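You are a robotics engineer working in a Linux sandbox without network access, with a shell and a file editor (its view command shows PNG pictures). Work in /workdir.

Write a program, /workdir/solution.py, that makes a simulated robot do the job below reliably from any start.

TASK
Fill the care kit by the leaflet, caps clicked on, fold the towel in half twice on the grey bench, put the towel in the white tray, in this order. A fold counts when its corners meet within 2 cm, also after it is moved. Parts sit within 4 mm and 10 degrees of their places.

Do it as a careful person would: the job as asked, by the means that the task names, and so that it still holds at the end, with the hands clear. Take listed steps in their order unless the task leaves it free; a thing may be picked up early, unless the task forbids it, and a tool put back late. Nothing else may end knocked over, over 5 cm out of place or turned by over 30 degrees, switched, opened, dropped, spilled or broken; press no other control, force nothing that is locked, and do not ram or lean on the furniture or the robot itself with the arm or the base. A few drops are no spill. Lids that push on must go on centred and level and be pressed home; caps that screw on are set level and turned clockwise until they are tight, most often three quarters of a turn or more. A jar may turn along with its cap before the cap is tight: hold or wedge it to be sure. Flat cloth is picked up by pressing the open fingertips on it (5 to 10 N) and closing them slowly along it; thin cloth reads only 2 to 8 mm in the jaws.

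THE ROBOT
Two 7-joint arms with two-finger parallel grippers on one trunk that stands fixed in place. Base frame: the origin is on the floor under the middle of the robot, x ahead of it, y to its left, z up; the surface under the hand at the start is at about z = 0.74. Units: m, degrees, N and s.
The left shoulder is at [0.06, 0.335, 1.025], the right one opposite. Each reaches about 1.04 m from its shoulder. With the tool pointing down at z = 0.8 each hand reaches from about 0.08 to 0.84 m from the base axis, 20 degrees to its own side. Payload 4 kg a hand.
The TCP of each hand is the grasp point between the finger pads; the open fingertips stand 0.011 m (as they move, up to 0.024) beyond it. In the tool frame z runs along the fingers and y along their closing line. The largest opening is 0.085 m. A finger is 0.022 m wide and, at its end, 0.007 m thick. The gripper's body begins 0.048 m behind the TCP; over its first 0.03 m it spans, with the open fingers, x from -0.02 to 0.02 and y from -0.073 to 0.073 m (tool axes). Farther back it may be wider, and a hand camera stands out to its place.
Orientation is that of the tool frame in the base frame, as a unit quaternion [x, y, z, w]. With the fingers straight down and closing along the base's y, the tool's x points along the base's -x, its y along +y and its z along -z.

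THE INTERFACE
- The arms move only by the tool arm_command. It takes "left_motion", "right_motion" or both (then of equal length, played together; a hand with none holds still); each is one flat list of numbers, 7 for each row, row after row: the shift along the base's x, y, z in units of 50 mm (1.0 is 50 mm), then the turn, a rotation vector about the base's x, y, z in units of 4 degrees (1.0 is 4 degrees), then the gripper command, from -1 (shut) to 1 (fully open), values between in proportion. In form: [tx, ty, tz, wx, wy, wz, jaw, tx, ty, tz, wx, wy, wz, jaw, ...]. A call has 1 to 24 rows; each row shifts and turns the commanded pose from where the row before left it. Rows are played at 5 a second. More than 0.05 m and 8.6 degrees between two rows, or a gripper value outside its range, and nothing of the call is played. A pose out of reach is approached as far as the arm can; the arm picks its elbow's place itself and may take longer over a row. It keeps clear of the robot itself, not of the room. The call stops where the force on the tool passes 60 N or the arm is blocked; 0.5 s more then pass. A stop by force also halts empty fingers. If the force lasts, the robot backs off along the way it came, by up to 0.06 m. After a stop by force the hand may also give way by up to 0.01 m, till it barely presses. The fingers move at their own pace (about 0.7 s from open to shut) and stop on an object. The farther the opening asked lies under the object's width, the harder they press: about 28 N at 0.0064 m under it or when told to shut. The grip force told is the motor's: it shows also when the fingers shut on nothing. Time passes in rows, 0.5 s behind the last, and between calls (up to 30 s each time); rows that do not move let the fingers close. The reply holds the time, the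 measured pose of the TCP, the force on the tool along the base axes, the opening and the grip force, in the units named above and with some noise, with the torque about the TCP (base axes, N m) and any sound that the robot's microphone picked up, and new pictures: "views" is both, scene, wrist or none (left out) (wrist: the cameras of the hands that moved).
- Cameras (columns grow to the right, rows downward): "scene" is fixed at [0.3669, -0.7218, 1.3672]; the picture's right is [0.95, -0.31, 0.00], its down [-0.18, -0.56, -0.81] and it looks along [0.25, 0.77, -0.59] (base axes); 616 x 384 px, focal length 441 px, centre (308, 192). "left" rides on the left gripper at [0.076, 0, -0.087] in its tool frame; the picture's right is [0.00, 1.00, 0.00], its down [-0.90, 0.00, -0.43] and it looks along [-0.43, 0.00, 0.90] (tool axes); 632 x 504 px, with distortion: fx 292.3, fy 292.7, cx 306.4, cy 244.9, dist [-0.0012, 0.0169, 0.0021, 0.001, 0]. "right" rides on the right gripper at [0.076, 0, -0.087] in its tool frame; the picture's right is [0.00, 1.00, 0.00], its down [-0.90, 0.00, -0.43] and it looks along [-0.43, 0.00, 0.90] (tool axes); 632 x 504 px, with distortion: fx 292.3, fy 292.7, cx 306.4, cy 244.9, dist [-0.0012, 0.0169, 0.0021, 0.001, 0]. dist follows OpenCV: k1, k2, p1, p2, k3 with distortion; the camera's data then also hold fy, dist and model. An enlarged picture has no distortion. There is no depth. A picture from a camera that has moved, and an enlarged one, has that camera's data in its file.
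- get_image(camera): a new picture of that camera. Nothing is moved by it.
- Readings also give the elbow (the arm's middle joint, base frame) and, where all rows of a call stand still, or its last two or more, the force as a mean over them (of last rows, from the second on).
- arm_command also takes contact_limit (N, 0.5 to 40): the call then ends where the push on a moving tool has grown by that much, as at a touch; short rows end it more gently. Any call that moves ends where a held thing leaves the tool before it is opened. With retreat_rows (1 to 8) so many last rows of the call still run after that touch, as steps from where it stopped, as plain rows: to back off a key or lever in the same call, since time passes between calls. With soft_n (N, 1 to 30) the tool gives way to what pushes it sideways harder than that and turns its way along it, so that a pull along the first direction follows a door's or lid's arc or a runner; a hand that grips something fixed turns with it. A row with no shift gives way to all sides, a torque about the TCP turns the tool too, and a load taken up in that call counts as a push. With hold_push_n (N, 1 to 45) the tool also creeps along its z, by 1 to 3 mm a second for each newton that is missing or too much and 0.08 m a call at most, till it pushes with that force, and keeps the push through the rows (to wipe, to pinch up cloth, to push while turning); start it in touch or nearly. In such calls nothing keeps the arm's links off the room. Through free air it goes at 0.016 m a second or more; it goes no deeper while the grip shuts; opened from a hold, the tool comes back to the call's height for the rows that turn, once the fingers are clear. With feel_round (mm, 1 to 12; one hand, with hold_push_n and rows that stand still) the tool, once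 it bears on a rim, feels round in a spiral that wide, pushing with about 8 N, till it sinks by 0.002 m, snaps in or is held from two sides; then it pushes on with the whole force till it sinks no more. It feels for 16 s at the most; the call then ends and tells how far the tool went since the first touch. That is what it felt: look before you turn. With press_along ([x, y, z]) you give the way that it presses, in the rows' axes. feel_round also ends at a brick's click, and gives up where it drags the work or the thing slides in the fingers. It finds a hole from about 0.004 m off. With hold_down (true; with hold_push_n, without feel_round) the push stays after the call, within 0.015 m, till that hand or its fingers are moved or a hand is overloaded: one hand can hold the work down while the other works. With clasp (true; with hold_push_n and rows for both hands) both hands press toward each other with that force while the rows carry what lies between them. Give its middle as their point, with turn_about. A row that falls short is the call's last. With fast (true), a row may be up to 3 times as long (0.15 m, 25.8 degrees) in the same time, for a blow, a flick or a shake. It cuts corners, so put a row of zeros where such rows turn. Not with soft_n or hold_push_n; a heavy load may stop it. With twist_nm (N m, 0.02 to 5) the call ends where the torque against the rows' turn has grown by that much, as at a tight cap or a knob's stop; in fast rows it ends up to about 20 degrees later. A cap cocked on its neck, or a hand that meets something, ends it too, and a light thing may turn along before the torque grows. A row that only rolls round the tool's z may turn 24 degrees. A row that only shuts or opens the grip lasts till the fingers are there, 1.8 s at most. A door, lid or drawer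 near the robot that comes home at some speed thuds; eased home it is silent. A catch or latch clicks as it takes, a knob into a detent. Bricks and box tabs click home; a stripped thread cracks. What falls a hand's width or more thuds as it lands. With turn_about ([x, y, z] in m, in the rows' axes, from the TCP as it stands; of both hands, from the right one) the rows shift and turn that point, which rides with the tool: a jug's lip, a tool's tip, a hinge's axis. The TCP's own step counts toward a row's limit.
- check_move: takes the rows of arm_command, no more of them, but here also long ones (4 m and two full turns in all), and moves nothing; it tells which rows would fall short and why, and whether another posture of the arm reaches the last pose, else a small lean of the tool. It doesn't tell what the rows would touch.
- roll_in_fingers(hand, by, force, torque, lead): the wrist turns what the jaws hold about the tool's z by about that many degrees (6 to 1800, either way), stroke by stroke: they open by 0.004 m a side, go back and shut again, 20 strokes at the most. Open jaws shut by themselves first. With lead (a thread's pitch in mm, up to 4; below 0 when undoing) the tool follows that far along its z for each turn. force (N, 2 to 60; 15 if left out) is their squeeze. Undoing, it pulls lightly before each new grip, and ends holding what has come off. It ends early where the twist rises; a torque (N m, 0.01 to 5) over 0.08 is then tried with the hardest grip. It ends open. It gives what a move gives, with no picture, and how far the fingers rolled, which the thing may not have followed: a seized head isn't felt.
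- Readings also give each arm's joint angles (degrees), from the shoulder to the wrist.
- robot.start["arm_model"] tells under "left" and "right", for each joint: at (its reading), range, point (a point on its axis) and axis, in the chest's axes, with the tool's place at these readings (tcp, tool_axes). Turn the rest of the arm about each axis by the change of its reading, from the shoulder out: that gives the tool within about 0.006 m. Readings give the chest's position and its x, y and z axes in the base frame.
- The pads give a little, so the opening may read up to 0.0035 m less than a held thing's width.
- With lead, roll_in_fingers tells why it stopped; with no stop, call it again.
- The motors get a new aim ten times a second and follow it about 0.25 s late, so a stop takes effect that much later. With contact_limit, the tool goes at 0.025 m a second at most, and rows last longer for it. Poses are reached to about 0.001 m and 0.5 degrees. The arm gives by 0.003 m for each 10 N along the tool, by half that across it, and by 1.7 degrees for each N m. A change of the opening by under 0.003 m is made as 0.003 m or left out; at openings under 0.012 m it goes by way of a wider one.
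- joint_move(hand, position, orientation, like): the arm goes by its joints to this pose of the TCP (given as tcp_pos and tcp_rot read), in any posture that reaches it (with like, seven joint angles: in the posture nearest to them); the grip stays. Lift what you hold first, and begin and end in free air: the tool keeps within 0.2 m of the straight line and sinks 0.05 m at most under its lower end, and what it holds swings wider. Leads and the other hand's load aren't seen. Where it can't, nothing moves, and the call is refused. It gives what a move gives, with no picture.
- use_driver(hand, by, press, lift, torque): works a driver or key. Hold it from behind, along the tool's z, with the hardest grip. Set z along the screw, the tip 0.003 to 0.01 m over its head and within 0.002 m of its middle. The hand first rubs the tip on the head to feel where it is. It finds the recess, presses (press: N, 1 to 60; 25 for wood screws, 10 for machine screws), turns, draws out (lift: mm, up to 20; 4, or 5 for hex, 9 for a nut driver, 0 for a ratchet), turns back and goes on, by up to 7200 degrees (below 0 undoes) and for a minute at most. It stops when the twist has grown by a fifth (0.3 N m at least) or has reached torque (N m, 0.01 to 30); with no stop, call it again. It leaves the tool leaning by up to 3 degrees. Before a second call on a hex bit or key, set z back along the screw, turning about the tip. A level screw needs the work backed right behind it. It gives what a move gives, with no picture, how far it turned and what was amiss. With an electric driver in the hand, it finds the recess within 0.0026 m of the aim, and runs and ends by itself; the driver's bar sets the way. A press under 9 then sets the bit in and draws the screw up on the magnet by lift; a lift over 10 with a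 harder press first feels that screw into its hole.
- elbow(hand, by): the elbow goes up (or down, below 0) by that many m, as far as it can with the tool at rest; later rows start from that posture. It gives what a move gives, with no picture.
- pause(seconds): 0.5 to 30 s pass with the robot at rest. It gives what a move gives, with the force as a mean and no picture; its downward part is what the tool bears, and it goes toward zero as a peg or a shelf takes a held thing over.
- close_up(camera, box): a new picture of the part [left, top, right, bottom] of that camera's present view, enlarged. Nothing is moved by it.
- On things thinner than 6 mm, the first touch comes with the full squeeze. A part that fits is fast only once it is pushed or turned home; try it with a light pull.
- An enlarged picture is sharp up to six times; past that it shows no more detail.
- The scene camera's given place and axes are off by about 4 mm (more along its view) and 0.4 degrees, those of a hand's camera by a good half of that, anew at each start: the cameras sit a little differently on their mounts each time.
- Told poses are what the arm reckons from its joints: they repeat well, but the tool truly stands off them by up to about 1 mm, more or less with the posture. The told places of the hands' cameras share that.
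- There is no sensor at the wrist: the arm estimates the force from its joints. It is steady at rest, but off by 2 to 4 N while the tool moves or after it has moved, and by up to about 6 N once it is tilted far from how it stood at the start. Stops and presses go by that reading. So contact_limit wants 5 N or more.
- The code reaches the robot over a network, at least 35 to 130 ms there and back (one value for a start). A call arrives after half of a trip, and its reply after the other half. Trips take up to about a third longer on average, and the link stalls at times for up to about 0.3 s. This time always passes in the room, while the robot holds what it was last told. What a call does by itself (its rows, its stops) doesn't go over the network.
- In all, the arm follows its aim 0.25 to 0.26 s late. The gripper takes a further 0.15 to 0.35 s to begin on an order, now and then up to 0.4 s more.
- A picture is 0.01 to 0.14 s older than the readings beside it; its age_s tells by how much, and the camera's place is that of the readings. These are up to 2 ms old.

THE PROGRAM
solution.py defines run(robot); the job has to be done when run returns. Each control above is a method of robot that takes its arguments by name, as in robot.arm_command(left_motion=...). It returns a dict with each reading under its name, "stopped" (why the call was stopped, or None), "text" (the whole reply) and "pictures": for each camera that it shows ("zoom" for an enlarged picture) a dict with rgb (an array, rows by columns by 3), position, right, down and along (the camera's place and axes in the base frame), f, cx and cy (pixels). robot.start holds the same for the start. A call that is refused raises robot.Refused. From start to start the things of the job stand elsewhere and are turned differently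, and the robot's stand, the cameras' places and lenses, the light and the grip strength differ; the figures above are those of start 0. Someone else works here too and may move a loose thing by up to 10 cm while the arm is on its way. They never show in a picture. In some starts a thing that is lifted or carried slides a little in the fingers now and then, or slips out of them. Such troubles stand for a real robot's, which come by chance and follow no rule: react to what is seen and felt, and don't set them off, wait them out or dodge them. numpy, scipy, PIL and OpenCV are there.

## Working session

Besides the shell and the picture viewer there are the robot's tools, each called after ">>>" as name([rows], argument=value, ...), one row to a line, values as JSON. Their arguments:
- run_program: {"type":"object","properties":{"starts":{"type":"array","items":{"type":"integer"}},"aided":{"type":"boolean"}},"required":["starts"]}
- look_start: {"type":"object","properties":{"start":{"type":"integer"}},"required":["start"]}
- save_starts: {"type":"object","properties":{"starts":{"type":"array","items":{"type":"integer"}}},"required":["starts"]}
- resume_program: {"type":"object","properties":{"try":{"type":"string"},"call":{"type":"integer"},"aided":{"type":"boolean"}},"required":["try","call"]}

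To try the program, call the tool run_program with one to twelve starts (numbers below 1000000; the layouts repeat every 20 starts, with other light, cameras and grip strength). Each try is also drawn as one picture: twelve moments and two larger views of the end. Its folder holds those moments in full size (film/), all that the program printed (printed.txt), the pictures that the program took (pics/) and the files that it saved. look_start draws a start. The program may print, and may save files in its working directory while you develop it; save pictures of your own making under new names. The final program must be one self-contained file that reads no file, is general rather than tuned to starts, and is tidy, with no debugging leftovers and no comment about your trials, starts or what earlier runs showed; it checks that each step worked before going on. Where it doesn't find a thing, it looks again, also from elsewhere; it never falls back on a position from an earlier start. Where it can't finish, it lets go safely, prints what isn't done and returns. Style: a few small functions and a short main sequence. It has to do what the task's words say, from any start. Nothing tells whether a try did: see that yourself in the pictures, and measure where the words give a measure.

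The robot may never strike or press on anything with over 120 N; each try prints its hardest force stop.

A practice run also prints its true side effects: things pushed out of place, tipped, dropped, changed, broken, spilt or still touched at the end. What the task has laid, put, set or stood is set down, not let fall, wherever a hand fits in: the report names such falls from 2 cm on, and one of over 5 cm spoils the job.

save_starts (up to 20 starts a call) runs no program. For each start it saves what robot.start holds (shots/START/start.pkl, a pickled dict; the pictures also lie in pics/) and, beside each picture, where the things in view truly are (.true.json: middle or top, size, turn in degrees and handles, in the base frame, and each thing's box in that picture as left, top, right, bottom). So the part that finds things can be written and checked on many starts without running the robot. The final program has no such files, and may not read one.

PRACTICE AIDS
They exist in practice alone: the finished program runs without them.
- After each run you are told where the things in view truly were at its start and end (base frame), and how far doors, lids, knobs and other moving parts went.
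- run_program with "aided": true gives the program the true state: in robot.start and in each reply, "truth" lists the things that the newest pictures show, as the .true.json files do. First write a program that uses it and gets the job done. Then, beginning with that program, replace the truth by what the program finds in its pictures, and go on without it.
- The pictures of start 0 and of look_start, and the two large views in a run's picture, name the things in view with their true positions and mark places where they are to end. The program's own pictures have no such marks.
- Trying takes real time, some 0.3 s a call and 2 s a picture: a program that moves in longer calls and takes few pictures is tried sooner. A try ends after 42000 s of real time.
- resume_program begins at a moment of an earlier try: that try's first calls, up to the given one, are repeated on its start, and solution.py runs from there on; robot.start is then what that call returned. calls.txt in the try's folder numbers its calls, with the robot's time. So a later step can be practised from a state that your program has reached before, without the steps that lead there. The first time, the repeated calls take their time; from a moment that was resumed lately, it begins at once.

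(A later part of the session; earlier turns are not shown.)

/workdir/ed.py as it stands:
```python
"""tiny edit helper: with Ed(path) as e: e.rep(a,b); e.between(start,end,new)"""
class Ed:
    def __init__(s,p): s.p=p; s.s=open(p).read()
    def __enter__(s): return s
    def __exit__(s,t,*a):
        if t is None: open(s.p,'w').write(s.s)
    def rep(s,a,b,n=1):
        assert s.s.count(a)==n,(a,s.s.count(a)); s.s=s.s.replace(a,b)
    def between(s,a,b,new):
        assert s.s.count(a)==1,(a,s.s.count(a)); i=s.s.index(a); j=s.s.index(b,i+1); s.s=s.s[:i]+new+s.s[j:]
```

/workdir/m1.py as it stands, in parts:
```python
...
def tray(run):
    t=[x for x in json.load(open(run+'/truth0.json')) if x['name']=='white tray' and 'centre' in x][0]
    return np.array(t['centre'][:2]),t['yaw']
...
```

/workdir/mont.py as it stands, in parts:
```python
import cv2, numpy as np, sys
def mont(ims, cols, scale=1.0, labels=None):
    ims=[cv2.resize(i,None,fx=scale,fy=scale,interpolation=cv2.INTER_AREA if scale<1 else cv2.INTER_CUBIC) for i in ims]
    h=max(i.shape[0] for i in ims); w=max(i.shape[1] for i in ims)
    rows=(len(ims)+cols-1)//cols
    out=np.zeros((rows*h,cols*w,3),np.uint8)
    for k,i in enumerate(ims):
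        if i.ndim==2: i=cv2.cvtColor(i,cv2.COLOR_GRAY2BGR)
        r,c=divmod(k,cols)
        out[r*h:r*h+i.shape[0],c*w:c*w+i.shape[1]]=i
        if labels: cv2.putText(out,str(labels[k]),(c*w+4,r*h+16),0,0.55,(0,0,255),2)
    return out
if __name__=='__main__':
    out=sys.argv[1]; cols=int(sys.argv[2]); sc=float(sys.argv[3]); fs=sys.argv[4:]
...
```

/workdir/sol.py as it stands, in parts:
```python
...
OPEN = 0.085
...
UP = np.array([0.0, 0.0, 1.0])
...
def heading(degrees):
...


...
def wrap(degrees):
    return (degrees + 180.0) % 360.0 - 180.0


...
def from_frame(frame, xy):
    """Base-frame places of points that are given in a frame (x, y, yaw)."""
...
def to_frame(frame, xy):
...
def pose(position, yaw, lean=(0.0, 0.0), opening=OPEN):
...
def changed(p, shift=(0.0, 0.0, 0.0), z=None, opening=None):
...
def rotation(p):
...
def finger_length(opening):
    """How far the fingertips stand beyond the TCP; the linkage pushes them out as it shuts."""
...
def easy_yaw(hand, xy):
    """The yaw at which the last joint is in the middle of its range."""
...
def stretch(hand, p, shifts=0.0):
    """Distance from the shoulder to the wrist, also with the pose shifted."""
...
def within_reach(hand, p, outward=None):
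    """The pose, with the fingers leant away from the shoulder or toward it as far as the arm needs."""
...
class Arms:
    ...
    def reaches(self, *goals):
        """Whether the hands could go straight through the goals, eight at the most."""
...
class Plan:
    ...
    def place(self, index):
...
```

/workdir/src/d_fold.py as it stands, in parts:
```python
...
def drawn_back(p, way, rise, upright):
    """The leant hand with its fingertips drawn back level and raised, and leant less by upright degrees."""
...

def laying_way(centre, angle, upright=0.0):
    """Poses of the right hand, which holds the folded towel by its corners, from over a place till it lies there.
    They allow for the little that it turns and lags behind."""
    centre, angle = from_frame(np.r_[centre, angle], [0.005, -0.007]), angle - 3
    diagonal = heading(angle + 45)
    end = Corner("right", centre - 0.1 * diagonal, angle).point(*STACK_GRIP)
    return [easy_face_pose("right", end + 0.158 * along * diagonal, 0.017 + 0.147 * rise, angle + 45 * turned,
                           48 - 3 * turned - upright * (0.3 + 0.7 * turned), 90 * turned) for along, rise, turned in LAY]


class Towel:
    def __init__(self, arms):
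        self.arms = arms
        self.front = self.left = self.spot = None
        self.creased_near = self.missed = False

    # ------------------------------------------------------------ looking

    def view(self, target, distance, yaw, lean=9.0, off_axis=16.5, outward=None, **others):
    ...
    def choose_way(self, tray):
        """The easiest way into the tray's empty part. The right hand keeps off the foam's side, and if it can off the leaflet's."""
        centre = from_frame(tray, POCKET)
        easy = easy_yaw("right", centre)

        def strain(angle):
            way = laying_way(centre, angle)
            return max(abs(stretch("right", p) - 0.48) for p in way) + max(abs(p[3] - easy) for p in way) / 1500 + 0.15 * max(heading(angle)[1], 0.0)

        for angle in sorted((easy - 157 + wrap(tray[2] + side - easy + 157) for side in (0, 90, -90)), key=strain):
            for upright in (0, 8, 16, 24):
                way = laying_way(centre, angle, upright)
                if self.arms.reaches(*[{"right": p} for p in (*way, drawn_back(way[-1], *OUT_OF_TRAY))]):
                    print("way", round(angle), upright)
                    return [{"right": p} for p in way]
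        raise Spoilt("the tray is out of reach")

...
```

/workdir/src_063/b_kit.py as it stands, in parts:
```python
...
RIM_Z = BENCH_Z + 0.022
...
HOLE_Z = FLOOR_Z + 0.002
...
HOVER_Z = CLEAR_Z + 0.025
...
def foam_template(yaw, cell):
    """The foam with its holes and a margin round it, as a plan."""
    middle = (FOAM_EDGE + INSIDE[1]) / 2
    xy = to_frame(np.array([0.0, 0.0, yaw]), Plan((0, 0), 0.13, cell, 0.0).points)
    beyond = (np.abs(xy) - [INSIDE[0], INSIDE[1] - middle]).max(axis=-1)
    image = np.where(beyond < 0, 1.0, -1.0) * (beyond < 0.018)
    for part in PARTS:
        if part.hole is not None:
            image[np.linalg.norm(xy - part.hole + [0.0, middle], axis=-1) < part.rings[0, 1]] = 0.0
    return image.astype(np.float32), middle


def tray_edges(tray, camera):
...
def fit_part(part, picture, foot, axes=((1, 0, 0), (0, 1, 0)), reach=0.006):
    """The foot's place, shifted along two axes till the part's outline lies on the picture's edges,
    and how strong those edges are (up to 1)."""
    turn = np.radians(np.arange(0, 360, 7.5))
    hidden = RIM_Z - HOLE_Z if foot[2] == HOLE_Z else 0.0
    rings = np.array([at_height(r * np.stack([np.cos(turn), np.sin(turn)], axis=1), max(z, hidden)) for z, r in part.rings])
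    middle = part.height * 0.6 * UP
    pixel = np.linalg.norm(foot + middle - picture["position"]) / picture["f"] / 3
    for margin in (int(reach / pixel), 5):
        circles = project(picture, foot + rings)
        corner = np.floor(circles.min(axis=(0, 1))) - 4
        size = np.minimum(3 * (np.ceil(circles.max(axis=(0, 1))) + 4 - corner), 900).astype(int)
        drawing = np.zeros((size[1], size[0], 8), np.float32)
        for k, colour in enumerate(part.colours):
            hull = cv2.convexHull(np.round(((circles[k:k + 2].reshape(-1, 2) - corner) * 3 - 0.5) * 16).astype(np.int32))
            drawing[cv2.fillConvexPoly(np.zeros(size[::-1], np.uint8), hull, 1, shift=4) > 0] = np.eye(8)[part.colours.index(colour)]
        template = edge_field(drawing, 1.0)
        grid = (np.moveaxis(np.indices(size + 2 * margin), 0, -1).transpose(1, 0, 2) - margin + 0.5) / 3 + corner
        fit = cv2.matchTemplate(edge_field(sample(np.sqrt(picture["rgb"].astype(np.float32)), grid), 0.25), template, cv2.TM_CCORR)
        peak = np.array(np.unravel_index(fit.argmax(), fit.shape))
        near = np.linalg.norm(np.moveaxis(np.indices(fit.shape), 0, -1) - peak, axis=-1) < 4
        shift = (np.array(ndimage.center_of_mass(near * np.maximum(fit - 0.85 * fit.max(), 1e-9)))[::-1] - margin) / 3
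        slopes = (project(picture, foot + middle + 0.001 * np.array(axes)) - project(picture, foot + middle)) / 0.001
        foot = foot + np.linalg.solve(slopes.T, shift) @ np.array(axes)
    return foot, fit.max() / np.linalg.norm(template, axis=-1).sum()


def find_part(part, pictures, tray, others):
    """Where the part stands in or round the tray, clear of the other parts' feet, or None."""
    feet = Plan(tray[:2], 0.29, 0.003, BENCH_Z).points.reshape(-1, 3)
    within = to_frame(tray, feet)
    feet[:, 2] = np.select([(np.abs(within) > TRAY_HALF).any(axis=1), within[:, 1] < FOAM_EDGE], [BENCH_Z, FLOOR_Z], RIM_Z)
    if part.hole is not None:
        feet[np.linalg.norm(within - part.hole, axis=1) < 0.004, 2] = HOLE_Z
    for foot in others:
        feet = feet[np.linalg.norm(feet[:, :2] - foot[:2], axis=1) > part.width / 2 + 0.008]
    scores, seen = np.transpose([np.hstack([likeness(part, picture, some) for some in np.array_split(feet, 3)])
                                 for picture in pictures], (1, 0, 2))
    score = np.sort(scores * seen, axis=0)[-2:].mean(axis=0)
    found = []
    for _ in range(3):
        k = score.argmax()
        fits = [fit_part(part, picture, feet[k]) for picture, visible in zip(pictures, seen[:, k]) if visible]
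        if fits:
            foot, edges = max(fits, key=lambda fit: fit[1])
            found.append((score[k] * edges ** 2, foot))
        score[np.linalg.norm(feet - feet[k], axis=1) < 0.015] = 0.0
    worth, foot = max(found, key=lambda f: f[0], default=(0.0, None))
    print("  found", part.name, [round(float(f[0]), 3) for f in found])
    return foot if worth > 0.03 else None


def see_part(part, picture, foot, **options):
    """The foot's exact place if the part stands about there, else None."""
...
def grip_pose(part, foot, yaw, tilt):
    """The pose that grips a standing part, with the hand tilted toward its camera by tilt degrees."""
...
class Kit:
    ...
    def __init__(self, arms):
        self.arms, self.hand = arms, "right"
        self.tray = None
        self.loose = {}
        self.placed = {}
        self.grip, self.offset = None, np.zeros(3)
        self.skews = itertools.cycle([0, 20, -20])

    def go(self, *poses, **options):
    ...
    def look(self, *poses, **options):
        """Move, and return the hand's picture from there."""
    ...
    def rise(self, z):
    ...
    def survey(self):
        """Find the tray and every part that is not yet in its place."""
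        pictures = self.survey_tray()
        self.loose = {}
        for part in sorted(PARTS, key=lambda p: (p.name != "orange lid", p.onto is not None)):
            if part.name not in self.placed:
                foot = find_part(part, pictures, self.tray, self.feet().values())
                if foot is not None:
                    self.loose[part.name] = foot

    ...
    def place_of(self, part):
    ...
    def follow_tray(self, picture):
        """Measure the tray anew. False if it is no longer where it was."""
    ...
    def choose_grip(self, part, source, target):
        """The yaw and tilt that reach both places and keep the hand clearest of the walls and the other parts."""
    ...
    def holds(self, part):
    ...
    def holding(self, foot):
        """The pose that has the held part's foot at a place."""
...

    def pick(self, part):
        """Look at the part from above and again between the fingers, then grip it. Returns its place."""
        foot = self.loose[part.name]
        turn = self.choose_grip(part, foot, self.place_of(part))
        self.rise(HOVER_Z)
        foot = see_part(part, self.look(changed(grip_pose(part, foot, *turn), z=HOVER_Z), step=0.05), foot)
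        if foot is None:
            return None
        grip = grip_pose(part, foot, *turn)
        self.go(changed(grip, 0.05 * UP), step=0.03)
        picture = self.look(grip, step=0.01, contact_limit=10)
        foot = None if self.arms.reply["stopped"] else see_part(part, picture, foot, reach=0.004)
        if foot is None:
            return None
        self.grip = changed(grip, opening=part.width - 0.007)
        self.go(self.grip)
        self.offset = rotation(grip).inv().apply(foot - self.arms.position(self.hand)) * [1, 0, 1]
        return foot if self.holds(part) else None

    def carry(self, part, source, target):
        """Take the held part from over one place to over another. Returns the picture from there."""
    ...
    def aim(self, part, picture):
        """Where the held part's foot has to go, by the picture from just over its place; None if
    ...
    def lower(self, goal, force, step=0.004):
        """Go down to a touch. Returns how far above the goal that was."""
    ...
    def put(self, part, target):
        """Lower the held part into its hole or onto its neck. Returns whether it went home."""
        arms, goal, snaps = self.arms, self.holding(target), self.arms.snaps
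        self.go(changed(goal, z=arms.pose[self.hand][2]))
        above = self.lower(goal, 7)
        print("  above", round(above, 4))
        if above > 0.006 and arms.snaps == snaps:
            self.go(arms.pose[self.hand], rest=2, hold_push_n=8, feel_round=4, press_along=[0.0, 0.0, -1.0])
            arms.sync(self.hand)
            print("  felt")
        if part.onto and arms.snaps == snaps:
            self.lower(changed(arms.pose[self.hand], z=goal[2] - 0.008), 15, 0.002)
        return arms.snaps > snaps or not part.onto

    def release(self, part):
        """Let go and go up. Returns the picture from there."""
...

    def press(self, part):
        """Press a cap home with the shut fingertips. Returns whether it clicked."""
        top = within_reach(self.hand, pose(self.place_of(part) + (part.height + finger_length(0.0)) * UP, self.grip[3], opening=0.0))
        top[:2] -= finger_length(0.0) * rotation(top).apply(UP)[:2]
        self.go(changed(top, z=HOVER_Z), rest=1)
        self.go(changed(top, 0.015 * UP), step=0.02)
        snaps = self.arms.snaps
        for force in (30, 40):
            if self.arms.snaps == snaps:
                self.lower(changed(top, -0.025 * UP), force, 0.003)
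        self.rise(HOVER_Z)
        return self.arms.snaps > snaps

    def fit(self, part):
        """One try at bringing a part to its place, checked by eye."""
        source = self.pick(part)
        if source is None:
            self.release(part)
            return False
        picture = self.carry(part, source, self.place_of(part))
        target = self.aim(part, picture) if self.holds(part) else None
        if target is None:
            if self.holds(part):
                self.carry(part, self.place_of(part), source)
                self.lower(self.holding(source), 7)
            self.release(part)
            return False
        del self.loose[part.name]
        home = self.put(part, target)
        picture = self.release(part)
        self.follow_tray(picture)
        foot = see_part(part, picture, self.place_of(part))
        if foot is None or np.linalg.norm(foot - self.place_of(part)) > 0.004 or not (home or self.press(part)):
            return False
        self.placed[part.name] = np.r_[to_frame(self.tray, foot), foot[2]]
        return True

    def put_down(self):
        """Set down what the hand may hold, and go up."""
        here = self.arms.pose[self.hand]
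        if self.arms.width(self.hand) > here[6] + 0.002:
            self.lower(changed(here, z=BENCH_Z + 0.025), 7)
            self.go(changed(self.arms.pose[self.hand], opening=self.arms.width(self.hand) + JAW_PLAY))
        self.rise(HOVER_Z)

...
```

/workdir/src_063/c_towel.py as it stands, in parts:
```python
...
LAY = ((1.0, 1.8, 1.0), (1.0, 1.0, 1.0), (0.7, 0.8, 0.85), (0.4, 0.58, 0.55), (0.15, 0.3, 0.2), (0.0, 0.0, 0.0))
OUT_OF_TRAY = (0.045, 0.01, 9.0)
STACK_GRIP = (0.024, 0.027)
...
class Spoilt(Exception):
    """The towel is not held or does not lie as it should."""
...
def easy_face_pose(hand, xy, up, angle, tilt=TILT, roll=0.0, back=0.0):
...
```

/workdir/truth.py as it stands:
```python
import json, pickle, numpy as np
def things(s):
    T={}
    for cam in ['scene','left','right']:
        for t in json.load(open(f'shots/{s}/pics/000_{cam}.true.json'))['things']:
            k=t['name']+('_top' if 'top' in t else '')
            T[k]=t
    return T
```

View /workdir/viz/a.png

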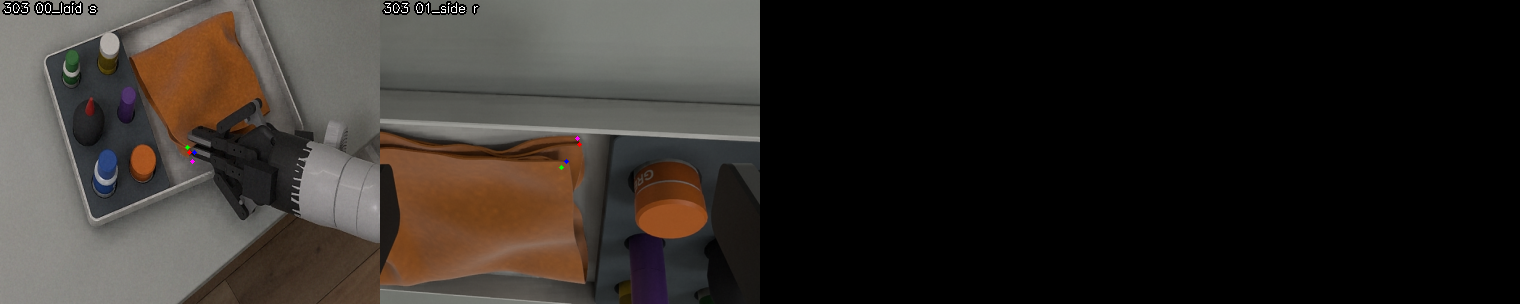

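```bash
cd /workdir; cat t11.py; cat smoke_towel.py; cat exp_towel19.py; cat trays.json | head -c 900; cat kin.py | head -60
```

```text
import numpy as np, sol, dev
from sol import *
from truth import things
def hand_points(p):
    R=rotation(p); pts=[]
    for z,r in((-0.05,0.04),(-0.09,0.05),(-0.14,0.05),(-0.2,0.05),(-0.26,0.05),(-0.31,0.06)):
        pts+=[(r*np.cos(a),r*np.sin(a),z) for a in np.arange(0,6.28,0.5)]
    pts+=[(0.1,y,z) for y in(-0.045,0.045) for z in(-0.08,-0.12)]+[(x,y,-0.05) for x in(-.02,.02) for y in(-.06,.06)]
    return p[:3]+R.apply(pts)
for s in range(20):
    T=things(s); tr=T['white tray']; bx,by=dev.BENCH[s]
    lf=T.get('care kit leaflet',dict(centre=[bx+0.125,by+0.115],yaw=-90))
    # tray frame: find by the swab tube
    best=None
    for yaw in (tr['yaw'],tr['yaw']+180):
        f=np.r_[tr['centre'][:2],yaw]; q=to_frame(f,T['blue mist cap']['centre'])
        if q[1]<0: tray=f
    centre=from_frame(tray,POCKET); easy=easy_yaw('right',centre)
    out=[]
    for side in (0,90,-90):
        a=easy-157+wrap(tray[2]+side-easy+157)
        way=[g['right'] for g in laying_way(centre,a)]
        L=[stretch('right',p) for p in way]
        pts=np.vstack([hand_points(p) for p in way])
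        q=to_frame(np.r_[lf['centre'][:2],lf['yaw']+90],pts)
        gap=(-0.0965+(pts[:,2]-0.74)*0.193/0.265-q[:,0])*0.81
        gap=np.where((np.abs(q[:,1])<0.23)&(pts[:,2]<1.02),gap,1).min()
        strain=max(abs(l-0.48) for l in L)+max(abs(p[3]-easy) for p in way)/1500
        out.append((round(strain,2),f"a{a:5.0f} L{min(L):.2f}-{max(L):.2f} yaw{min(p[3] for p in way)-easy:4.0f}..{max(p[3] for p in way)-easy:4.0f} gap{gap*1000:5.0f} xmin{pts[:,0].min():.2f}"))
    print(s,centre.round(2),' | '.join(f"{a:.2f} {b}" for a,b in sorted(out)[:2]))
import sys; sys.path.insert(0,'/workdir'); import os, importlib, builtins
import numpy as np, fake, sol, dev
os.environ['SMOKE']='1'; ex=importlib.import_module(sys.argv[1])
from sol import *
from truth import things
play=Arms.play; worst=[]
def body(q):
    w=q[6]/2; pts=[]
    for z,x,y in((finger_length(q[6]),0.011,w+0.007),(0.0,0.011,w+0.009),(-0.02,0.014,w+0.02),(-0.035,0.018,w+0.03),(-0.05,0.02,max(w+0.03,0.05)),(-0.075,0.02,0.065),(-0.1,0.038,0.06)):
        pts+=[(a*x,b*y,z) for a in(-1,0,1) for b in(-1,1)]+([(a*x,0,z) for a in(-1,1)] if z<-0.04 else [(a*x,b*w,z) for a in(-1,1) for b in(-1,1)])
    for z in np.arange(-0.12,-0.36,-0.03): pts+=[(0.046*np.cos(a),0.046*np.sin(a),z) for a in np.arange(0,6.28,0.6)]
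    pts+=[(x,y,z) for x in(0.06,0.095) for y in(-0.025,0,0.025) for z in(-0.08,-0.12)]
    return q[:3]+rotation(q).apply(pts)
gaps={}; lows={}
def p(self,paths,**o):
    for k in range(len(next(iter(paths.values())))):
        a,b=[body(paths[h][k] if h in paths else self.pose[h]) for h in HANDS]
        d=np.linalg.norm(a[:,None]-b,axis=-1).min()
        if d<0.04 and not o.get('contact_limit'): gaps[TAG[0]]=min(gaps.get(TAG[0],1),round(float(d),3))
        bx,by=dev.BENCH[dev.start_no()%20]
        for h,c in(('l',a),('r',b)):
            c=c[(c[:,0]>bx-0.396)&(c[:,1]<by+0.6425)]
            if len(c) and c[:,2].min()<0.742: lows[TAG[0]+h]=min(lows.get(TAG[0]+h,1),round(float(c[:,2].min())-0.74,3))
    if o.get('contact_limit')==5: paths={h:v[:1] for h,v in paths.items()}
    for h,v in paths.items():
        for q in v:
            L=stretch(h,q)
            if stretch(h,q,-UPPER_ARM*UP)<0.33 and np.linalg.norm(q[4:6])>40: worst.append((TAG[0]+'^',h,round(float(stretch(h,q,-UPPER_ARM*UP)),3)))
            if L<0.255 or L>0.722: worst.append((TAG[0],h,round(float(L),3)))
    return play(self,paths,**o)
Arms.play=p; TAG=['']
sol.lowest_point=lambda p,m,place,r:project(p,place)
def rect(lo,hi):
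    lo,hi=np.array(lo),np.array(hi); plan=Plan((lo+hi)/2,0.3,0.001,0.74); return outline(plan,((plan.points[...,:2]>lo)&(plan.points[...,:2]<hi)).all(axis=-1).astype(float))
def shape(self,picture,centre,half):
    import inspect
    fn=[f.function for f in inspect.stack()[1:5]]; x=self.spot[0]-0.136; y=self.spot[1]
    if 'locate' in fn:
        self.k=getattr(self,'k',0)+1
        return rect(self.spot-[0.1,0.12],self.spot+[0.1,0.12]) if self.k==1 else rect((x,y-0.148),(x+0.28,y+0.148))
    if 'check_stowed' in fn: return rect(np.array(centre[:2])-0.07,np.array(centre[:2])+0.07)
    if 'pulls' in fn and '<genexpr>' not in fn:
        x0=max(0.31,self.front+0.05,x)
        return rect((x0,self.left-0.27),(x0+0.15,self.left+0.027))
    x=max(0.31,self.front+0.05,x)
    if '<genexpr>' in fn:
        c=np.array([x,self.left+0.037]); plan=Plan(c,0.3,0.001,0.74); q=to_frame(np.r_[c,-98.],plan.points)
        return outline(plan,((q>0)&(q<0.148)).all(axis=-1).astype(float))
    if 'check_folded' in fn: return rect((x,self.left-0.265),(x+0.148,self.left-0.117))
    if 'second_fold' in fn: return rect((x,y-0.148),(x+0.148,y+0.148)) if ('look' in fn or centre[1]>y) else rect((x,self.left-0.265),(x+0.148,self.left+0.027))
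    return rect((x,y-0.148),(x+0.28,y+0.148))
Towel.shape=shape
for k in THICKNESS: THICKNESS[k]=(0,1)
real_note=Towel.note
def nt(self,tag,value=None):
    TAG[0]=tag
    if os.getcwd().endswith('start0'): real_note(self,tag,value)
Towel.note=nt
def bench(self):
    bx,by=dev.BENCH[dev.start_no()%20]; self.front,self.left=bx-0.396,by+0.6425
    self.spot=np.array([np.clip(0.36,self.front+0.035,self.front+0.085)+TOWEL_SIDE/2,self.left-0.17])
ex.real_survey=bench
def fill(self): self.tray=TRAY
if not os.environ.get('NOKIT'): Kit.fill=fill
Kit.follow_tray=lambda s,p:True
for n in map(int,sys.argv[2:]):
    os.chdir('/workdir'); T=things(n); tr=T['white tray']
    for yaw in (tr['yaw'],tr['yaw']+180):
        f=np.r_[tr['centre'][:2],yaw]
        if to_frame(f,T['blue mist cap']['centre'])[1]<0: TRAY=f
    os.makedirs(f'/tmp/fake_start{n}',exist_ok=True); os.chdir(f'/tmp/fake_start{n}')
    f=fake.Fake(n); dev.LOG=open('log.txt','w'); worst.clear(); gaps.clear(); lows.clear()
    ex.run(f)
    w={}
    for tag,h,L in worst: w.setdefault((tag,h),[]).append(L)
    builtins.print(n,f.n,round(f.r['t']),{k:(min(v),max(v)) for k,v in w.items()},'GAPS',gaps,'LOW',lows,TAG)
import sys; sys.path.insert(0,'/workdir')
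import os, sol, dev, json, pickle, glob, copy
from sol import *
dev.install(sol)
CFG={}
def corners(self):
    t=dev.truth(self.arms.reply,'towel') or dev.PICS.get('truth')
    return np.array(t['own_corners'])
def nearest(self,p):
    c=corners(self); return c[np.linalg.norm(c-p,axis=1).argmin()]
def in_tool(p,c): return rotation(p).inv().apply(c-fingertip(p))
mm=lambda v:(np.asarray(v)*1000).round().astype(int).tolist()
# tag: (hand whose fingertips the scene camera enlarges or 'c' for the corners, hand cameras to take)
SHOTS={'lifted':(None,[]),'gripped':(None,['left']),'FOLD1':(None,[]),'FOLD2':(None,[]),'look':(None,[]),'END':(None,[]),
       'laid':('c',[]),'off':(None,[]),'find':(None,[]),'arc':(None,[]),'over':('left',[]),'offered':('left',['right']),'passed':('right',[]),'bent':('right',[]),'combed':('right',['right']),'rightgrip':('right',[])}
def note(self,tag,value=None):
    arms=self.arms; c=corners(self); arms.mount['scene']=np.zeros(6); CFG['towel']=self
    if tag=='tip': return dev.log('   tip err',mm(value-nearest(self,value)))
    if tag.endswith(' off'):
        p=arms.pose[tag.split()[0]]; d=np.linalg.norm(c-fingertip(p),axis=1)
        return dev.log('   ',tag,[mm(in_tool(p,k)) for k in c[d<max(0.1,d.min()+1e-6)]],'w',round(arms.width(tag.split()[0])*1000,1))
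    if tag=='near':
        b=c[np.argsort(c[:,2])[:2]]; b=b[np.argsort(-b[:,1])]
        return dev.log('   near err',[(mm(value[h][0]-b[k,:2]),'z',mm(b[k,2]-0.74),'gap',mm(value[h][1])) for k,h in enumerate(HANDS)],mm(np.linalg.norm(value['left'][0]-value['right'][0])))
    if tag=='stack':
        return dev.log('   stack err',[mm(value-k[:2]) for k in c[np.argsort(c[:,1])[:2]]])
    dev.note(self,tag); tag=tag.split()[0]
    if tag=='look':
        CFG.setdefault('t0',arms.reply['t'])
        if arms.reply['t']-CFG['t0']>LIMIT: raise Failed('dev time limit')
    if tag not in SHOTS: return
    who,cams=SHOTS[tag]; pics={h:p for h,p in (arms.reply.get('pictures') or {}).items() if h in HANDS}; zoom={}
    if who:
        point=c.mean(axis=0) if who=='c' else fingertip(arms.pose[who])-0.04*UP
        zoom['scene']=arms.close_up('scene',arms.robot.start['pictures']['scene'],point,0.16)
    if tag in('FOLD2','END'):
        h='left' if tag=='FOLD2' else 'right'; zoom[h]=arms.close_up(h,arms.seen(h),c.mean(axis=0),0.05)
        zoom['scene']=arms.close_up('scene',arms.robot.start['pictures']['scene'],c.mean(axis=0),0.16)
    for h in cams:
        if h not in pics: pics[h]=arms.robot.get_image(camera=h)['pictures'][h]
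    n=len(glob.glob('snap_*.pkl'))
    pickle.dump(dict(tag=tag,t=arms.reply['t'],wide={h:remounted(p,arms.mount[h]) for h,p in pics.items()},zoom=zoom,corners=c,pose={h:p.copy() for h,p in arms.pose.items()}),open(f'snap_{n:02d}_{tag}.pkl','wb'))
Towel.note=note
KIT=not os.environ.get('NOKIT')
real_survey=Towel.survey_bench
def survey(self):
    CFG['towel']=self; dev.log('KIT done',self.arms.reply['t']); real_survey(self)
Towel.survey_bench=survey
if not KIT:
    Kit.fill=lambda self:None
    Kit.locate_tray=lambda self:np.array([CFG['towel'].front+0.24,CFG['towel'].left-0.23,0.0])
real_check=Towel.check_stowed
def check(self,tray):
    try: real_check(self,tray)
    finally: dev.log('in tray',mm(to_frame(tray,corners(self))-POCKET))
Towel.check_stowed=check
def run(robot):
    dev.watch(robot,None); dev.count_pics(robot); CFG.clear()
    sol.run(robot)
LIMIT=420
{"0": [0.571, -0.221, 165.0], "1": [0.536, -0.372, 1.0], "2": [0.555, -0.325, 172.0], "3": [0.532, -0.418, -14.0], "4": [0.471, -0.333, -21.0], "5": [0.418, -0.404, 83.0], "6": [0.565, -0.218, -14.0], "7": [0.628, -0.425, 75.0], "8": [0.346, -0.428, -10.0], "9": [0.533, -0.183, -176.0], "10": [0.36, -0.478, 17.0], "11": [0.417, -0.382, 165.0], "12": [0.419, -0.351, -99.0], "13": [0.503, -0.4, -90.0], "14": [0.515, -0.288, 178.0], "15": [0.511, -0.341, -175.0], "16": [0.538, -0.286, -148.0], "17": [0.55, -0.323, 31.0], "18": [0.531, -0.253, -8.0], "19": [0.488, -0.366, -21.0]}import numpy as np, pickle
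from scipy.spatial.transform import Rotation as Rot
class Arm:
    def __init__(s,start,h):
        m=start['arm_model'][h]; C=np.array(start['chest axes']).T; c=np.array(start['chest position'])
        s.at=np.radians(m['at']); s.lim=np.radians(m['range'])
        s.pt=np.array(m['point'])@C.T+c; s.ax=np.array(m['axis'])@C.T; s.ax/=np.linalg.norm(s.ax,axis=1)[:,None]
        s.tcp=C@np.array(m['tcp'])+c; s.R=Rot.from_matrix(C@np.array(m['tool_axes']).T).as_matrix()
    def fk(s,q):
        R=np.eye(3); t=np.zeros(3); P=[];A=[]
        Rs=Rot.from_rotvec(s.ax*(q-s.at)[:,None]).as_matrix()
        for i in range(7):
            P.append(R@s.pt[i]+t); A.append(R@s.ax[i])
            t=t+R@(s.pt[i]-Rs[i]@s.pt[i]); R=R@Rs[i]
        return R@s.tcp+t,R@s.R,np.array(P),np.array(A)
    def ik(s,p,rot,q0,it=60):
        q=np.array(q0,float)
        for _ in range(it):
            x,R,P,A=s.fk(q)
            e=np.r_[p-x,0.3*Rot.from_matrix(rot.as_matrix()@R.T).as_rotvec()]
            if np.linalg.norm(e)<1e-4: break
            J=np.r_[np.cross(A,x-P).T,0.3*A.T]
            dq=J.T@np.linalg.solve(J@J.T+1e-3*np.eye(6),e)
            q=np.clip(q+dq*min(1,0.3/np.abs(dq).max()),s.lim[:,0],s.lim[:,1])
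        return q,np.linalg.norm(e)
```

```bash
cd /workdir; python3 - <<'E'
from ed import Ed
with Ed('src/d_fold.py') as e:
    e.between('def laying_way(','class Towel:','''def laying_way(centre, angle, side, upright=0.0):
    """Poses of the right hand, which holds the folded towel by its corners, from over the tray's empty part till it lies there.
    The towel is drawn out along its diagonal, far enough to leave no pleat, and passes clear of the parts in the foam."""
    end, draw = from_frame(np.r_[centre, angle], [-0.049, -0.051]), 0.182 * heading(angle + 45 + SWERVE[side])
    return [easy_face_pose("right", end + along * draw, 0.018 + 0.146 * rise, angle + 45 * turned,
                           48 - 3 * turned - upright * (0.3 + 0.7 * turned), 90 * turned) for along, rise, turned in LAY]


''')
    e.between('        def strain(angle):','        raise Spoilt("the tray is out of reach")','''        angles = {side: easy - 157 + wrap(tray[2] + side - easy + 157) for side in SWERVE}

        def strain(side):
            way = laying_way(centre, angles[side], side)
            return (max(abs(stretch("right", p) - 0.48) for p in way) + max(abs(p[3] - easy) for p in way) / 1500
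                    + 0.15 * max(heading(angles[side])[1], 0.0))

        for side in sorted(SWERVE, key=strain):
            for upright in (0, 8, 16, 24):
                way = laying_way(centre, angles[side], side, upright)
                if self.arms.reaches(*[{"right": p} for p in (*way, drawn_back(way[-1], *OUT_OF_TRAY))]):
                    print("way", round(angles[side]), side, upright)
                    return [{"right": p} for p in way]
''')
    e.rep('''        easy = easy_yaw("right", centre)

        angles =''','''        easy = easy_yaw("right", centre)
        angles =''')
with Ed('src/c_towel.py') as e:
    e.rep('OUT_OF_TRAY =','SWERVE = {0: -4.0, 90: 4.0, -90: -2.0}\nOUT_OF_TRAY =')
E
sed -n '/def choose_way/,/def lay_in/p' src/d_fold.py; ./build.sh
sed -i "s/way=\[g\['right'\] for g in laying_way(centre,a)\]/way=laying_way(centre,a,side)/; s/for p in way)\/1500$/for p in way)\/1500+0.15*max(heading(a)[1],0)/; s/f\"a{a:5.0f}/f\"s{side:3d} a{a:5.0f} ease{min(stretch('right',p,-UPPER_ARM*UP) for p in way):.3f}/" t11.py; python3 t11.py; grep -h "^way" runs/06[0-2]_start*/log.txt | sort | uniq -c | head -40
```

```text
    def choose_way(self, tray):
        """The easiest way into the tray's empty part. The right hand keeps off the foam's side, and if it can off the leaflet's."""
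        centre = from_frame(tray, POCKET)
        easy = easy_yaw("right", centre)
        angles = {side: easy - 157 + wrap(tray[2] + side - easy + 157) for side in SWERVE}

        def strain(side):
            way = laying_way(centre, angles[side], side)
            return (max(abs(stretch("right", p) - 0.48) for p in way) + max(abs(p[3] - easy) for p in way) / 1500
                    + 0.15 * max(heading(angles[side])[1], 0.0))

        for side in sorted(SWERVE, key=strain):
            for upright in (0, 8, 16, 24):
                way = laying_way(centre, angles[side], side, upright)
                if self.arms.reaches(*[{"right": p} for p in (*way, drawn_back(way[-1], *OUT_OF_TRAY))]):
                    print("way", round(angles[side]), side, upright)
                    return [{"right": p} for p in way]
        raise Spoilt("the tray is out of reach")

    def lay_in(self, tray):
0 [ 0.59 -0.17] 0.27 s 90 a -105 ease0.431 L0.32-0.45 yaw-168..-123 gap  244 xmin0.27 | 0.37 s  0 a  165 ease0.486 L0.46-0.71 yaw 102.. 147 gap   98 xmin0.31
1 [ 0.54 -0.43] 0.29 s-90 a  -89 ease0.495 L0.27-0.57 yaw-123.. -78 gap  219 xmin0.21 | 0.34 s  0 a    1 ease0.742 L0.59-0.79 yaw -33..  12 gap  103 xmin0.43
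2 [ 0.56 -0.27] 0.31 s 90 a  -98 ease0.461 L0.27-0.48 yaw-150..-105 gap  203 xmin0.23 | 0.34 s  0 a  172 ease0.379 L0.35-0.69 yaw 120.. 165 gap   74 xmin0.27
3 [ 0.52 -0.47] 0.30 s-90 a -104 ease0.469 L0.27-0.53 yaw-132.. -87 gap  314 xmin0.18 | 0.33 s  0 a  -14 ease0.708 L0.54-0.78 yaw -42..   3 gap  221 xmin0.34
4 [ 0.45 -0.38] 0.24 s  0 a  -21 ease0.601 L0.39-0.68 yaw -59.. -14 gap  189 xmin0.24 | 0.40 s 90 a   69 ease0.600 L0.58-0.69 yaw  31..  76 gap  120 xmin0.41
5 [ 0.47 -0.41] 0.26 s-90 a   -7 ease0.669 L0.49-0.71 yaw -42..   3 gap   30 xmin0.33 | 0.35 s 90 a  173 ease0.348 L0.27-0.54 yaw 138.. 183 gap   64 xmin0.25
6 [ 0.55 -0.27] 0.28 s  0 a  -14 ease0.632 L0.43-0.71 yaw -66.. -21 gap  154 xmin0.37 | 0.31 s-90 a -104 ease0.419 L0.27-0.44 yaw-156..-111 gap  287 xmin0.23
7 [ 0.68 -0.44] 0.39 s 90 a  165 ease0.455 L0.43-0.71 yaw 130.. 175 gap   55 xmin0.42 | 0.46 s-90 a  -15 ease0.779 L0.63-0.91 yaw -50..  -5 gap   45 xmin0.50
8 [ 0.34 -0.48] 0.17 s  0 a  -10 ease0.616 L0.47-0.63 yaw -27..  18 gap  219 xmin0.18 | 0.36 s 90 a   80 ease0.445 L0.42-0.62 yaw  63.. 108 gap  165 xmin0.26
9 [ 0.53 -0.13] 0.31 s 90 a  -86 ease0.448 L0.27-0.47 yaw-155..-110 gap  241 xmin0.19 | 0.34 s  0 a  184 ease0.401 L0.37-0.71 yaw 115.. 160 gap  162 xmin0.22
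10 [ 0.38 -0.53] 0.26 s-90 a  -73 ease0.508 L0.28-0.60 yaw -86.. -41 gap 1000 xmin0.04 | 0.27 s  0 a   17 ease0.655 L0.61-0.67 yaw   4..  49 gap  102 xmin0.32
11 [ 0.43 -0.33] 0.35 s  0 a  165 ease0.349 L0.27-0.57 yaw 119.. 164 gap   83 xmin0.18 | 0.37 s-90 a   75 ease0.603 L0.58-0.66 yaw  29..  74 gap   29 xmin0.39
12 [ 0.36 -0.34] 0.15 s 90 a   -9 ease0.569 L0.36-0.59 yaw -53..  -8 gap  154 xmin0.21 | 0.43 s-90 a  171 ease0.236 L0.18-0.49 yaw 127.. 172 gap  150 xmin0.08
13 [ 0.45 -0.4 ] 0.23 s 90 a    0 ease0.667 L0.50-0.68 yaw -35..  10 gap  159 xmin0.34 | 0.43 s-90 a  180 ease0.234 L0.18-0.50 yaw 145.. 190 gap  183 xmin0.15
14 [ 0.52 -0.23] 0.29 s  0 a  178 ease0.348 L0.32-0.65 yaw 120.. 165 gap  123 xmin0.21 | 0.37 s 90 a  -92 ease0.434 L0.21-0.45 yaw-150..-105 gap  227 xmin0.18
15 [ 0.51 -0.29] 0.33 s  0 a  185 ease0.348 L0.27-0.59 yaw 134.. 179 gap   98 xmin0.21 | 0.40 s 90 a  -85 ease0.460 L0.17-0.49 yaw-136.. -91 gap  194 xmin0.16
16 [ 0.51 -0.24] 0.28 s 90 a  -58 ease0.500 L0.27-0.58 yaw-115.. -70 gap  211 xmin0.25 | 0.40 s  0 a  212 ease0.264 L0.22-0.50 yaw 155.. 200 gap  241 xmin0.20
17 [ 0.58 -0.37] 0.27 s-90 a  -59 ease0.539 L0.28-0.68 yaw-100.. -55 gap  301 xmin0.25 | 0.44 s  0 a   31 ease0.810 L0.71-0.82 yaw -10..  35 gap   98 xmin0.55
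18 [ 0.52 -0.31] 0.27 s  0 a   -8 ease0.650 L0.46-0.71 yaw -56.. -11 gap  101 xmin0.37 | 0.38 s-90 a  -98 ease0.437 L0.20-0.46 yaw-146..-101 gap  229 xmin0.21
19 [ 0.47 -0.42] 0.26 s  0 a  -21 ease0.627 L0.43-0.71 yaw -55.. -10 gap  161 xmin0.26 | 0.43 s 90 a   69 ease0.609 L0.59-0.71 yaw  35..  80 gap  105 xmin0.42
      2 way -10 0
      3 way -105 0
      1 way -14 0
      1 way -15 0
      1 way -21 0
      1 way -59 0
      2 way -7 8
      2 way -86 0
      1 way -89 0
      3 way -9 0
      2 way -98 0
      2 way 0 0
      1 way 0 8
      3 way 165 0
      1 way 17 8
      2 way 178 0
      1 way 185 0
```

```bash
cd /workdir; for s in 306 310 317; do echo == $s; cat runs/063_start$s/printed.txt | head; wc -l runs/063_start$s/calls.txt; ls runs/063_start$s/pics | wc -l; done; cat lv.py; cat pe.py; python3 pe.py 062
```

```text
== 306
259 runs/063_start306/calls.txt
178
== 310
Beginning anew: the left hand did not get the towel's edge
395 runs/063_start310/calls.txt
278
== 317
Beginning anew: the corners are not clean
373 runs/063_start317/calls.txt
256
"""lv.py RUN n size starts...: plan views of the last n left pictures"""
import cv2,glob,sys,numpy as np,sol,dev
from mont import mont
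run,n,size=sys.argv[1],int(sys.argv[2]),int(sys.argv[3]); ims=[];lab=[]
for s in sys.argv[4:]:
    for f in sorted(glob.glob(f'runs/{run}_start{s}/pics/*_left.png'))[-n:]:
        p=dev.loadpic(f); d=np.cos(np.radians(20))*p['along']-np.sin(np.radians(20))*p['down']
        c=p['position']+d*(0.745-p['position'][2])/d[2]
        plan=sol.Plan(c,0.19,0.38/size,0.745); ims.append(plan.draw(p,p['rgb'])[::-1,::-1,::-1][:size,:size]); lab.append(f"{s} {f.split('/')[-1][:3]}")
cv2.imwrite('viz/a.png',mont(ims,n,1.0,lab))
"""pair errors at the stages"""
import sys,glob,pickle,numpy as np,itertools
for d in sorted(glob.glob(f'runs/{sys.argv[1]}_start*')):
    out=[]; L=open(d+'/log.txt').read().split('\n'); k=0
    for i,l in enumerate(L):
        tag=l.split(' ')[0]
        if ' real' not in l or tag not in('off','landed','over','patted','laid','freed','unpinched','straddled','hung','END','ironed','FOLD2','slid','under','gripped','offered','both','passed','overtray'): continue
        try: c=np.array(eval(L[i+1].strip().split(']]')[0]+']]'))
        except Exception: continue
        if tag=='landed': k=1; continue
        if tag=='over': k=2
        if k==1:
            i=np.argsort(c[:,1]); a=lambda p:(lambda q:(c[q[1]]-c[q[0]]).round().astype(int).tolist())(sorted(p,key=lambda j:c[j,2]))
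            out.append(f"F1 L{a(i[2:])} R{a(i[:2])}")
        elif k==2:
            m=max(np.linalg.norm(a-b) for a,b in itertools.combinations(c,2)); m2=max(np.linalg.norm((a-b)[:2]) for a,b in itertools.combinations(c,2))
            out.append(f"{tag[:5]} {m:.0f}/{m2:.0f}")
    print(d.split('_start')[-1],' | '.join(out).replace(', ',','))
280 F1 L[10,12,2] R[11,-5,5] | F1 L[-10,-11,2] R[11,-5,5] | F1 L[10,13,4] R[11,-5,5] | F1 L[11,12,5] R[11,-5,4] | over 27/15 | off 15/14 | FOLD2 15/14 | slid 27/20 | under 17/16 | gripp 19/18 | offer 21/21 | both 15/12 | passe 16/13 | overt 15/14 | laid 16/13 | off 19/17 | END 19/17
281 
282 F1 L[7,7,2] R[0,-2,6] | F1 L[-5,-4,4] R[0,-3,6] | F1 L[4,7,3] R[0,-3,6] | F1 L[5,7,4] R[0,-3,6] | over 32/13 | off 16/13 | FOLD2 16/13 | slid 27/16 | under 16/12 | gripp 22/11 | offer 27/26 | both 11/9 | passe 10/9 | overt 12/11 | laid 12/11 | off 13/12 | END 13/12
284 
285 F1 L[1,-8,2] R[3,0,5] | F1 L[-1,-8,6] R[3,-1,5] | F1 L[-1,-10,2] R[3,-1,5] | F1 L[-2,-10,2] R[3,-1,4] | over 26/10 | off 17/10 | FOLD2 17/10 | slid 25/14 | under 17/10 | gripp 19/11 | offer 21/21 | both 12/12 | passe 10/10 | overt 11/11 | laid 20/9 | off 12/8 | END 12/8
288 F1 L[-5,-4,1] R[3,-1,11] | F1 L[-4,-1,6] R[3,0,11] | F1 L[-4,-3,1] R[3,0,11] | F1 L[5,4,0] R[3,0,11] | over 29/16 | off 17/16 | FOLD2 17/16 | slid 20/14 | under 11/10 | gripp 12/10 | offer 21/20 | both 13/13 | passe 14/14 | overt 13/13 | laid 13/9 | off 9/9 | END 9/9
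289 F1 L[7,-7,1] R[5,-2,11] | F1 L[5,-6,5] R[6,-3,11] | F1 L[4,-7,3] R[6,-3,11] | F1 L[3,-7,3] R[6,-3,11] | over 29/13 | off 22/14 | FOLD2 22/14 | slid 29/22 | under 18/9 | gripp 20/10 | offer 17/17 | both 14/12 | passe 18/17 | overt 18/18 | laid 18/9 | off 13/7 | END 13/7
291 F1 L[1,-4,4] R[1,2,2] | F1 L[0,-1,7] R[1,2,2] | F1 L[0,-5,2] R[1,2,2] | F1 L[-1,-4,5] R[1,2,2] | over 32/9 | off 13/12 | FOLD2 13/12 | slid 29/20 | under 35/17 | gripp 41/32 | offer 40/34 | both 29/14 | passe 20/17 | overt 10/7 | laid 11/8 | off 7/6 | END 7/6
292 F1 L[-9,-4,14] R[-1,2,1] | F1 L[-19,10,17] R[-2,2,1] | F1 L[-28,0,19] R[-2,2,0] | F1 L[-24,1,24] R[-2,2,0] | over 51/37 | off 35/32 | FOLD2 35/32 | slid 28/19 | under 25/25 | gripp 24/24 | offer 28/19 | both 20/11 | passe 22/12 | overt 23/12 | laid 24/20 | off 20/20 | END 20/20
293 F1 L[9,-1,2] R[7,-3,6] | F1 L[7,-2,2] R[1,-1,8] | F1 L[7,-2,3] R[1,-1,8] | F1 L[10,-4,3] R[1,-1,8] | over 26/15 | off 24/21 | FOLD2 24/21 | slid 28/16 | under 21/20 | gripp 26/20 | offer 27/27 | both 15/15 | passe 15/15 | overt 14/14 | laid 12/11 | off 15/11 | END 15/11
294 F1 L[-7,-10,10] R[19,-4,2] | F1 L[-11,14,18] R[18,-6,2] | F1 L[-23,0,18] R[18,-6,2] | F1 L[-25,-7,17] R[19,-5,2] | over 54/34 | off 30/25 | FOLD2 30/25 | slid 37/14 | under 25/23 | gripp 33/26 | offer 30/26 | both 22/20 | passe 21/20 | overt 19/13 | laid 22/22 | off 20/19 | END 20/19
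295 
```

```bash
cd /workdir; python3 - <<'E'
from ed import Ed
with Ed('src/b_kit.py') as e:
    # sunk parts: the foam hides what is under its top
    e.rep('''    hidden = RIM_Z - HOLE_Z if foot[2] == HOLE_Z else 0.0
''','''    hidden = RIM_Z - HOLE_Z if abs(foot[2] - HOLE_Z) < 1e-6 else 0.0
''')
    e.rep('''def find_part(part, pictures, tray, others):
    """Where the part stands in or round the tray, clear of the other parts' feet, or None."""''','''def find_part(part, pictures, tray, others, place):
    """Where the part stands in or round the tray, clear of the other parts' feet, or in its place if that is known; else None."""''')
    e.rep('''    if part.hole is not None:
        feet[np.linalg.norm(within - part.hole, axis=1) < 0.004, 2] = HOLE_Z
    for foot in others:
        feet = feet[np.linalg.norm(feet[:, :2] - foot[:2], axis=1) > part.width / 2 + 0.008]
''','''    for foot in others:
        feet = feet[np.linalg.norm(feet[:, :2] - foot[:2], axis=1) > part.width / 2 + 0.008]
    if place is not None:
        feet = np.vstack([feet[np.linalg.norm(feet[:, :2] - place[:2], axis=1) > 0.004], place])
''')
    e.rep('''                foot = find_part(part, pictures, self.tray, self.feet().values())
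''','''                place = self.place_of(part) if part.onto in (None, *self.placed) else None
                foot = find_part(part, pictures, self.tray, self.feet().values(), place)
''')
    e.rep('''        self.placed = {}
        self.grip,''','''        self.placed = {}
        self.clicked = set()
        self.grip,''')
    e.rep('''        """Lower the held part into its hole or onto its neck. Returns whether it went home."""''','''        """Lower the held part into its hole, or onto its neck till it clicks."""''')
    e.rep('''        return arms.snaps > snaps or not part.onto
''','''        if arms.snaps > snaps:
            self.clicked.add(part.name)
''')
    e.between('    def press(self, part):','    def put_down(self):','''    def press(self, part):
        """Press a cap with the shut fingertips till it clicks. Returns the picture from over it."""
        arms, snaps = self.arms, self.arms.snaps
        top = within_reach(self.hand, pose(self.place_of(part) + (part.height + finger_length(0.0)) * UP, arms.pose[self.hand][3], opening=0.0))
        top[:2] -= finger_length(0.0) * rotation(top).apply(UP)[:2]
        self.go(changed(top, z=HOVER_Z), rest=1)
        self.go(changed(top, 0.015 * UP), step=0.02)
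        for force in (30, 40):
            self.lower(changed(top, -0.025 * UP), force, 0.003)
            if arms.snaps > snaps:
                self.clicked.add(part.name)
                break
        self.rise(HOVER_Z)
        return self.look(changed(top, z=HOVER_Z, opening=OPEN))

    def seated(self, part, picture):
        """Whether the picture shows the part in its place. A cap that is there but has not clicked is pressed."""
        for last in (False, True):
            self.follow_tray(picture)
            foot = see_part(part, picture, self.place_of(part))
            if foot is None or np.linalg.norm(foot - self.place_of(part)) > 0.004:
                break
            if part.name in self.clicked or not part.onto:
                self.placed[part.name] = np.r_[to_frame(self.tray, foot), foot[2]]
                self.loose.pop(part.name, None)
                return True
            picture = picture if last else self.press(part)
        return False

    def fit(self, part):
        """One try at bringing a part to its place, checked by eye."""
        source = self.loose[part.name]
        turn = self.choose_grip(part, source, self.place_of(part))
        self.rise(HOVER_Z)
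        picture = self.look(changed(grip_pose(part, source, *turn), z=HOVER_Z), step=0.05)
        if np.linalg.norm(source - self.place_of(part)) < 0.004 and self.seated(part, picture):
            return True
        source = self.pick(part, see_part(part, picture, source), turn)
        if source is None:
            self.release(part)
            return False
        picture = self.carry(part, source, self.place_of(part))
        target = self.aim(part, picture) if self.holds(part) else None
        if target is None:
            if self.holds(part):
                self.carry(part, self.place_of(part), source)
                self.lower(self.holding(source), 7)
            self.release(part)
            return False
        del self.loose[part.name]
        self.put(part, target)
        return self.seated(part, self.release(part))

''')
    e.between('    def pick(self, part):','        grip = grip_pose(part, foot, *turn)','''    def pick(self, part, foot, turn):
        """Go down to a part that was seen from above, look at it again between the fingers, and grip it. Returns its place."""
        if foot is None:
            return None
''')
E
sed -n '/def pick/,/def carry/p' src/b_kit.py; ./build.sh; python3 smoke_towel.py exp_towel19 0 11 15 7 18 3; grep -n "find_part\|def see_part" dev.py kd.py fake.py | head
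```

```text
    def pick(self, part, foot, turn):
        """Go down to a part that was seen from above, look at it again between the fingers, and grip it. Returns its place."""
        if foot is None:
            return None
        grip = grip_pose(part, foot, *turn)
        self.go(changed(grip, 0.05 * UP), step=0.03)
        picture = self.look(grip, step=0.01, contact_limit=10)
        foot = None if self.arms.reply["stopped"] else see_part(part, picture, foot, reach=0.004)
        if foot is None:
            return None
        self.grip = changed(grip, opening=part.width - 0.007)
        self.go(self.grip)
        self.offset = rotation(grip).inv().apply(foot - self.arms.position(self.hand)) * [1, 0, 1]
        return foot if self.holds(part) else None

    def carry(self, part, source, target):
0 137 289 {} GAPS {'tip': 0.028, 'rightgrip': 0.021, 'offered': 0.014, 'combed': 0.014, 'right off': 0.014, 'both': 0.016} LOW {'look area 0.0471l': -0.004, 'look area 0.0471r': -0.004, 'pressedl': -0.008, 'pressedr': -0.007, 'shutl': -0.002, 'shutr': -0.002, 'findl': -0.006, 'drawnl': 0.001, 'drawnr': 0.001, 'FOLD2l': 0.0} ['END']
11 139 296 {} GAPS {'tip': 0.028, 'rightgrip': 0.021, 'offered': 0.014, 'combed': 0.014, 'right off': 0.014, 'both': 0.016} LOW {'look area 0.0471l': -0.004, 'look area 0.0471r': -0.004, 'pressedl': -0.007, 'pressedr': -0.007, 'shutl': -0.001, 'shutr': -0.001, 'findl': -0.006, 'drawnl': 0.001, 'drawnr': 0.001, 'FOLD2l': 0.0} ['END']
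15 139 297 {} GAPS {'tip': 0.028, 'rightgrip': 0.021, 'offered': 0.014, 'combed': 0.014, 'right off': 0.014, 'both': 0.016} LOW {'look area 0.0473l': -0.004, 'look area 0.0473r': -0.004, 'pressedl': -0.007, 'pressedr': -0.007, 'shutl': -0.001, 'shutr': -0.001, 'findl': -0.006, 'drawnl': 0.001, 'drawnr': 0.001, 'FOLD2l': 0.0} ['END']
7 139 295 {} GAPS {'tip': 0.028, 'rightgrip': 0.021, 'offered': 0.014, 'combed': 0.014, 'right off': 0.014, 'both': 0.016} LOW {'look area 0.0471l': -0.004, 'look area 0.0471r': -0.004, 'pressedl': -0.007, 'pressedr': -0.007, 'shutl': -0.001, 'shutr': -0.001, 'findl': -0.006, 'drawnl': 0.001, 'drawnr': 0.001, 'FOLD2l': 0.0} ['END']
18 138 292 {} GAPS {'tip': 0.028, 'rightgrip': 0.021, 'offered': 0.014, 'combed': 0.014, 'right off': 0.014, 'both': 0.016} LOW {'look area 0.0471l': -0.004, 'look area 0.0471r': -0.004, 'pressedl': -0.008, 'pressedr': -0.007, 'shutl': -0.002, 'shutr': -0.002, 'findl': -0.006, 'drawnl': 0.001, 'drawnr': 0.001, 'FOLD2l': 0.0} ['END']
3 139 292 {} GAPS {'tip': 0.028, 'rightgrip': 0.021, 'offered': 0.014, 'combed': 0.014, 'right off': 0.014, 'both': 0.016} LOW {'look area 0.0473l': -0.004, 'look area 0.0473r': -0.004, 'pressedl': -0.007, 'pressedr': -0.007, 'shutl': -0.001, 'shutr': -0.001, 'findl': -0.006, 'drawnl': 0.001, 'drawnr': 0.001, 'FOLD2l': 0.0, 'overtrayr': -0.001, 'laidr': -0.001} ['END']
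```

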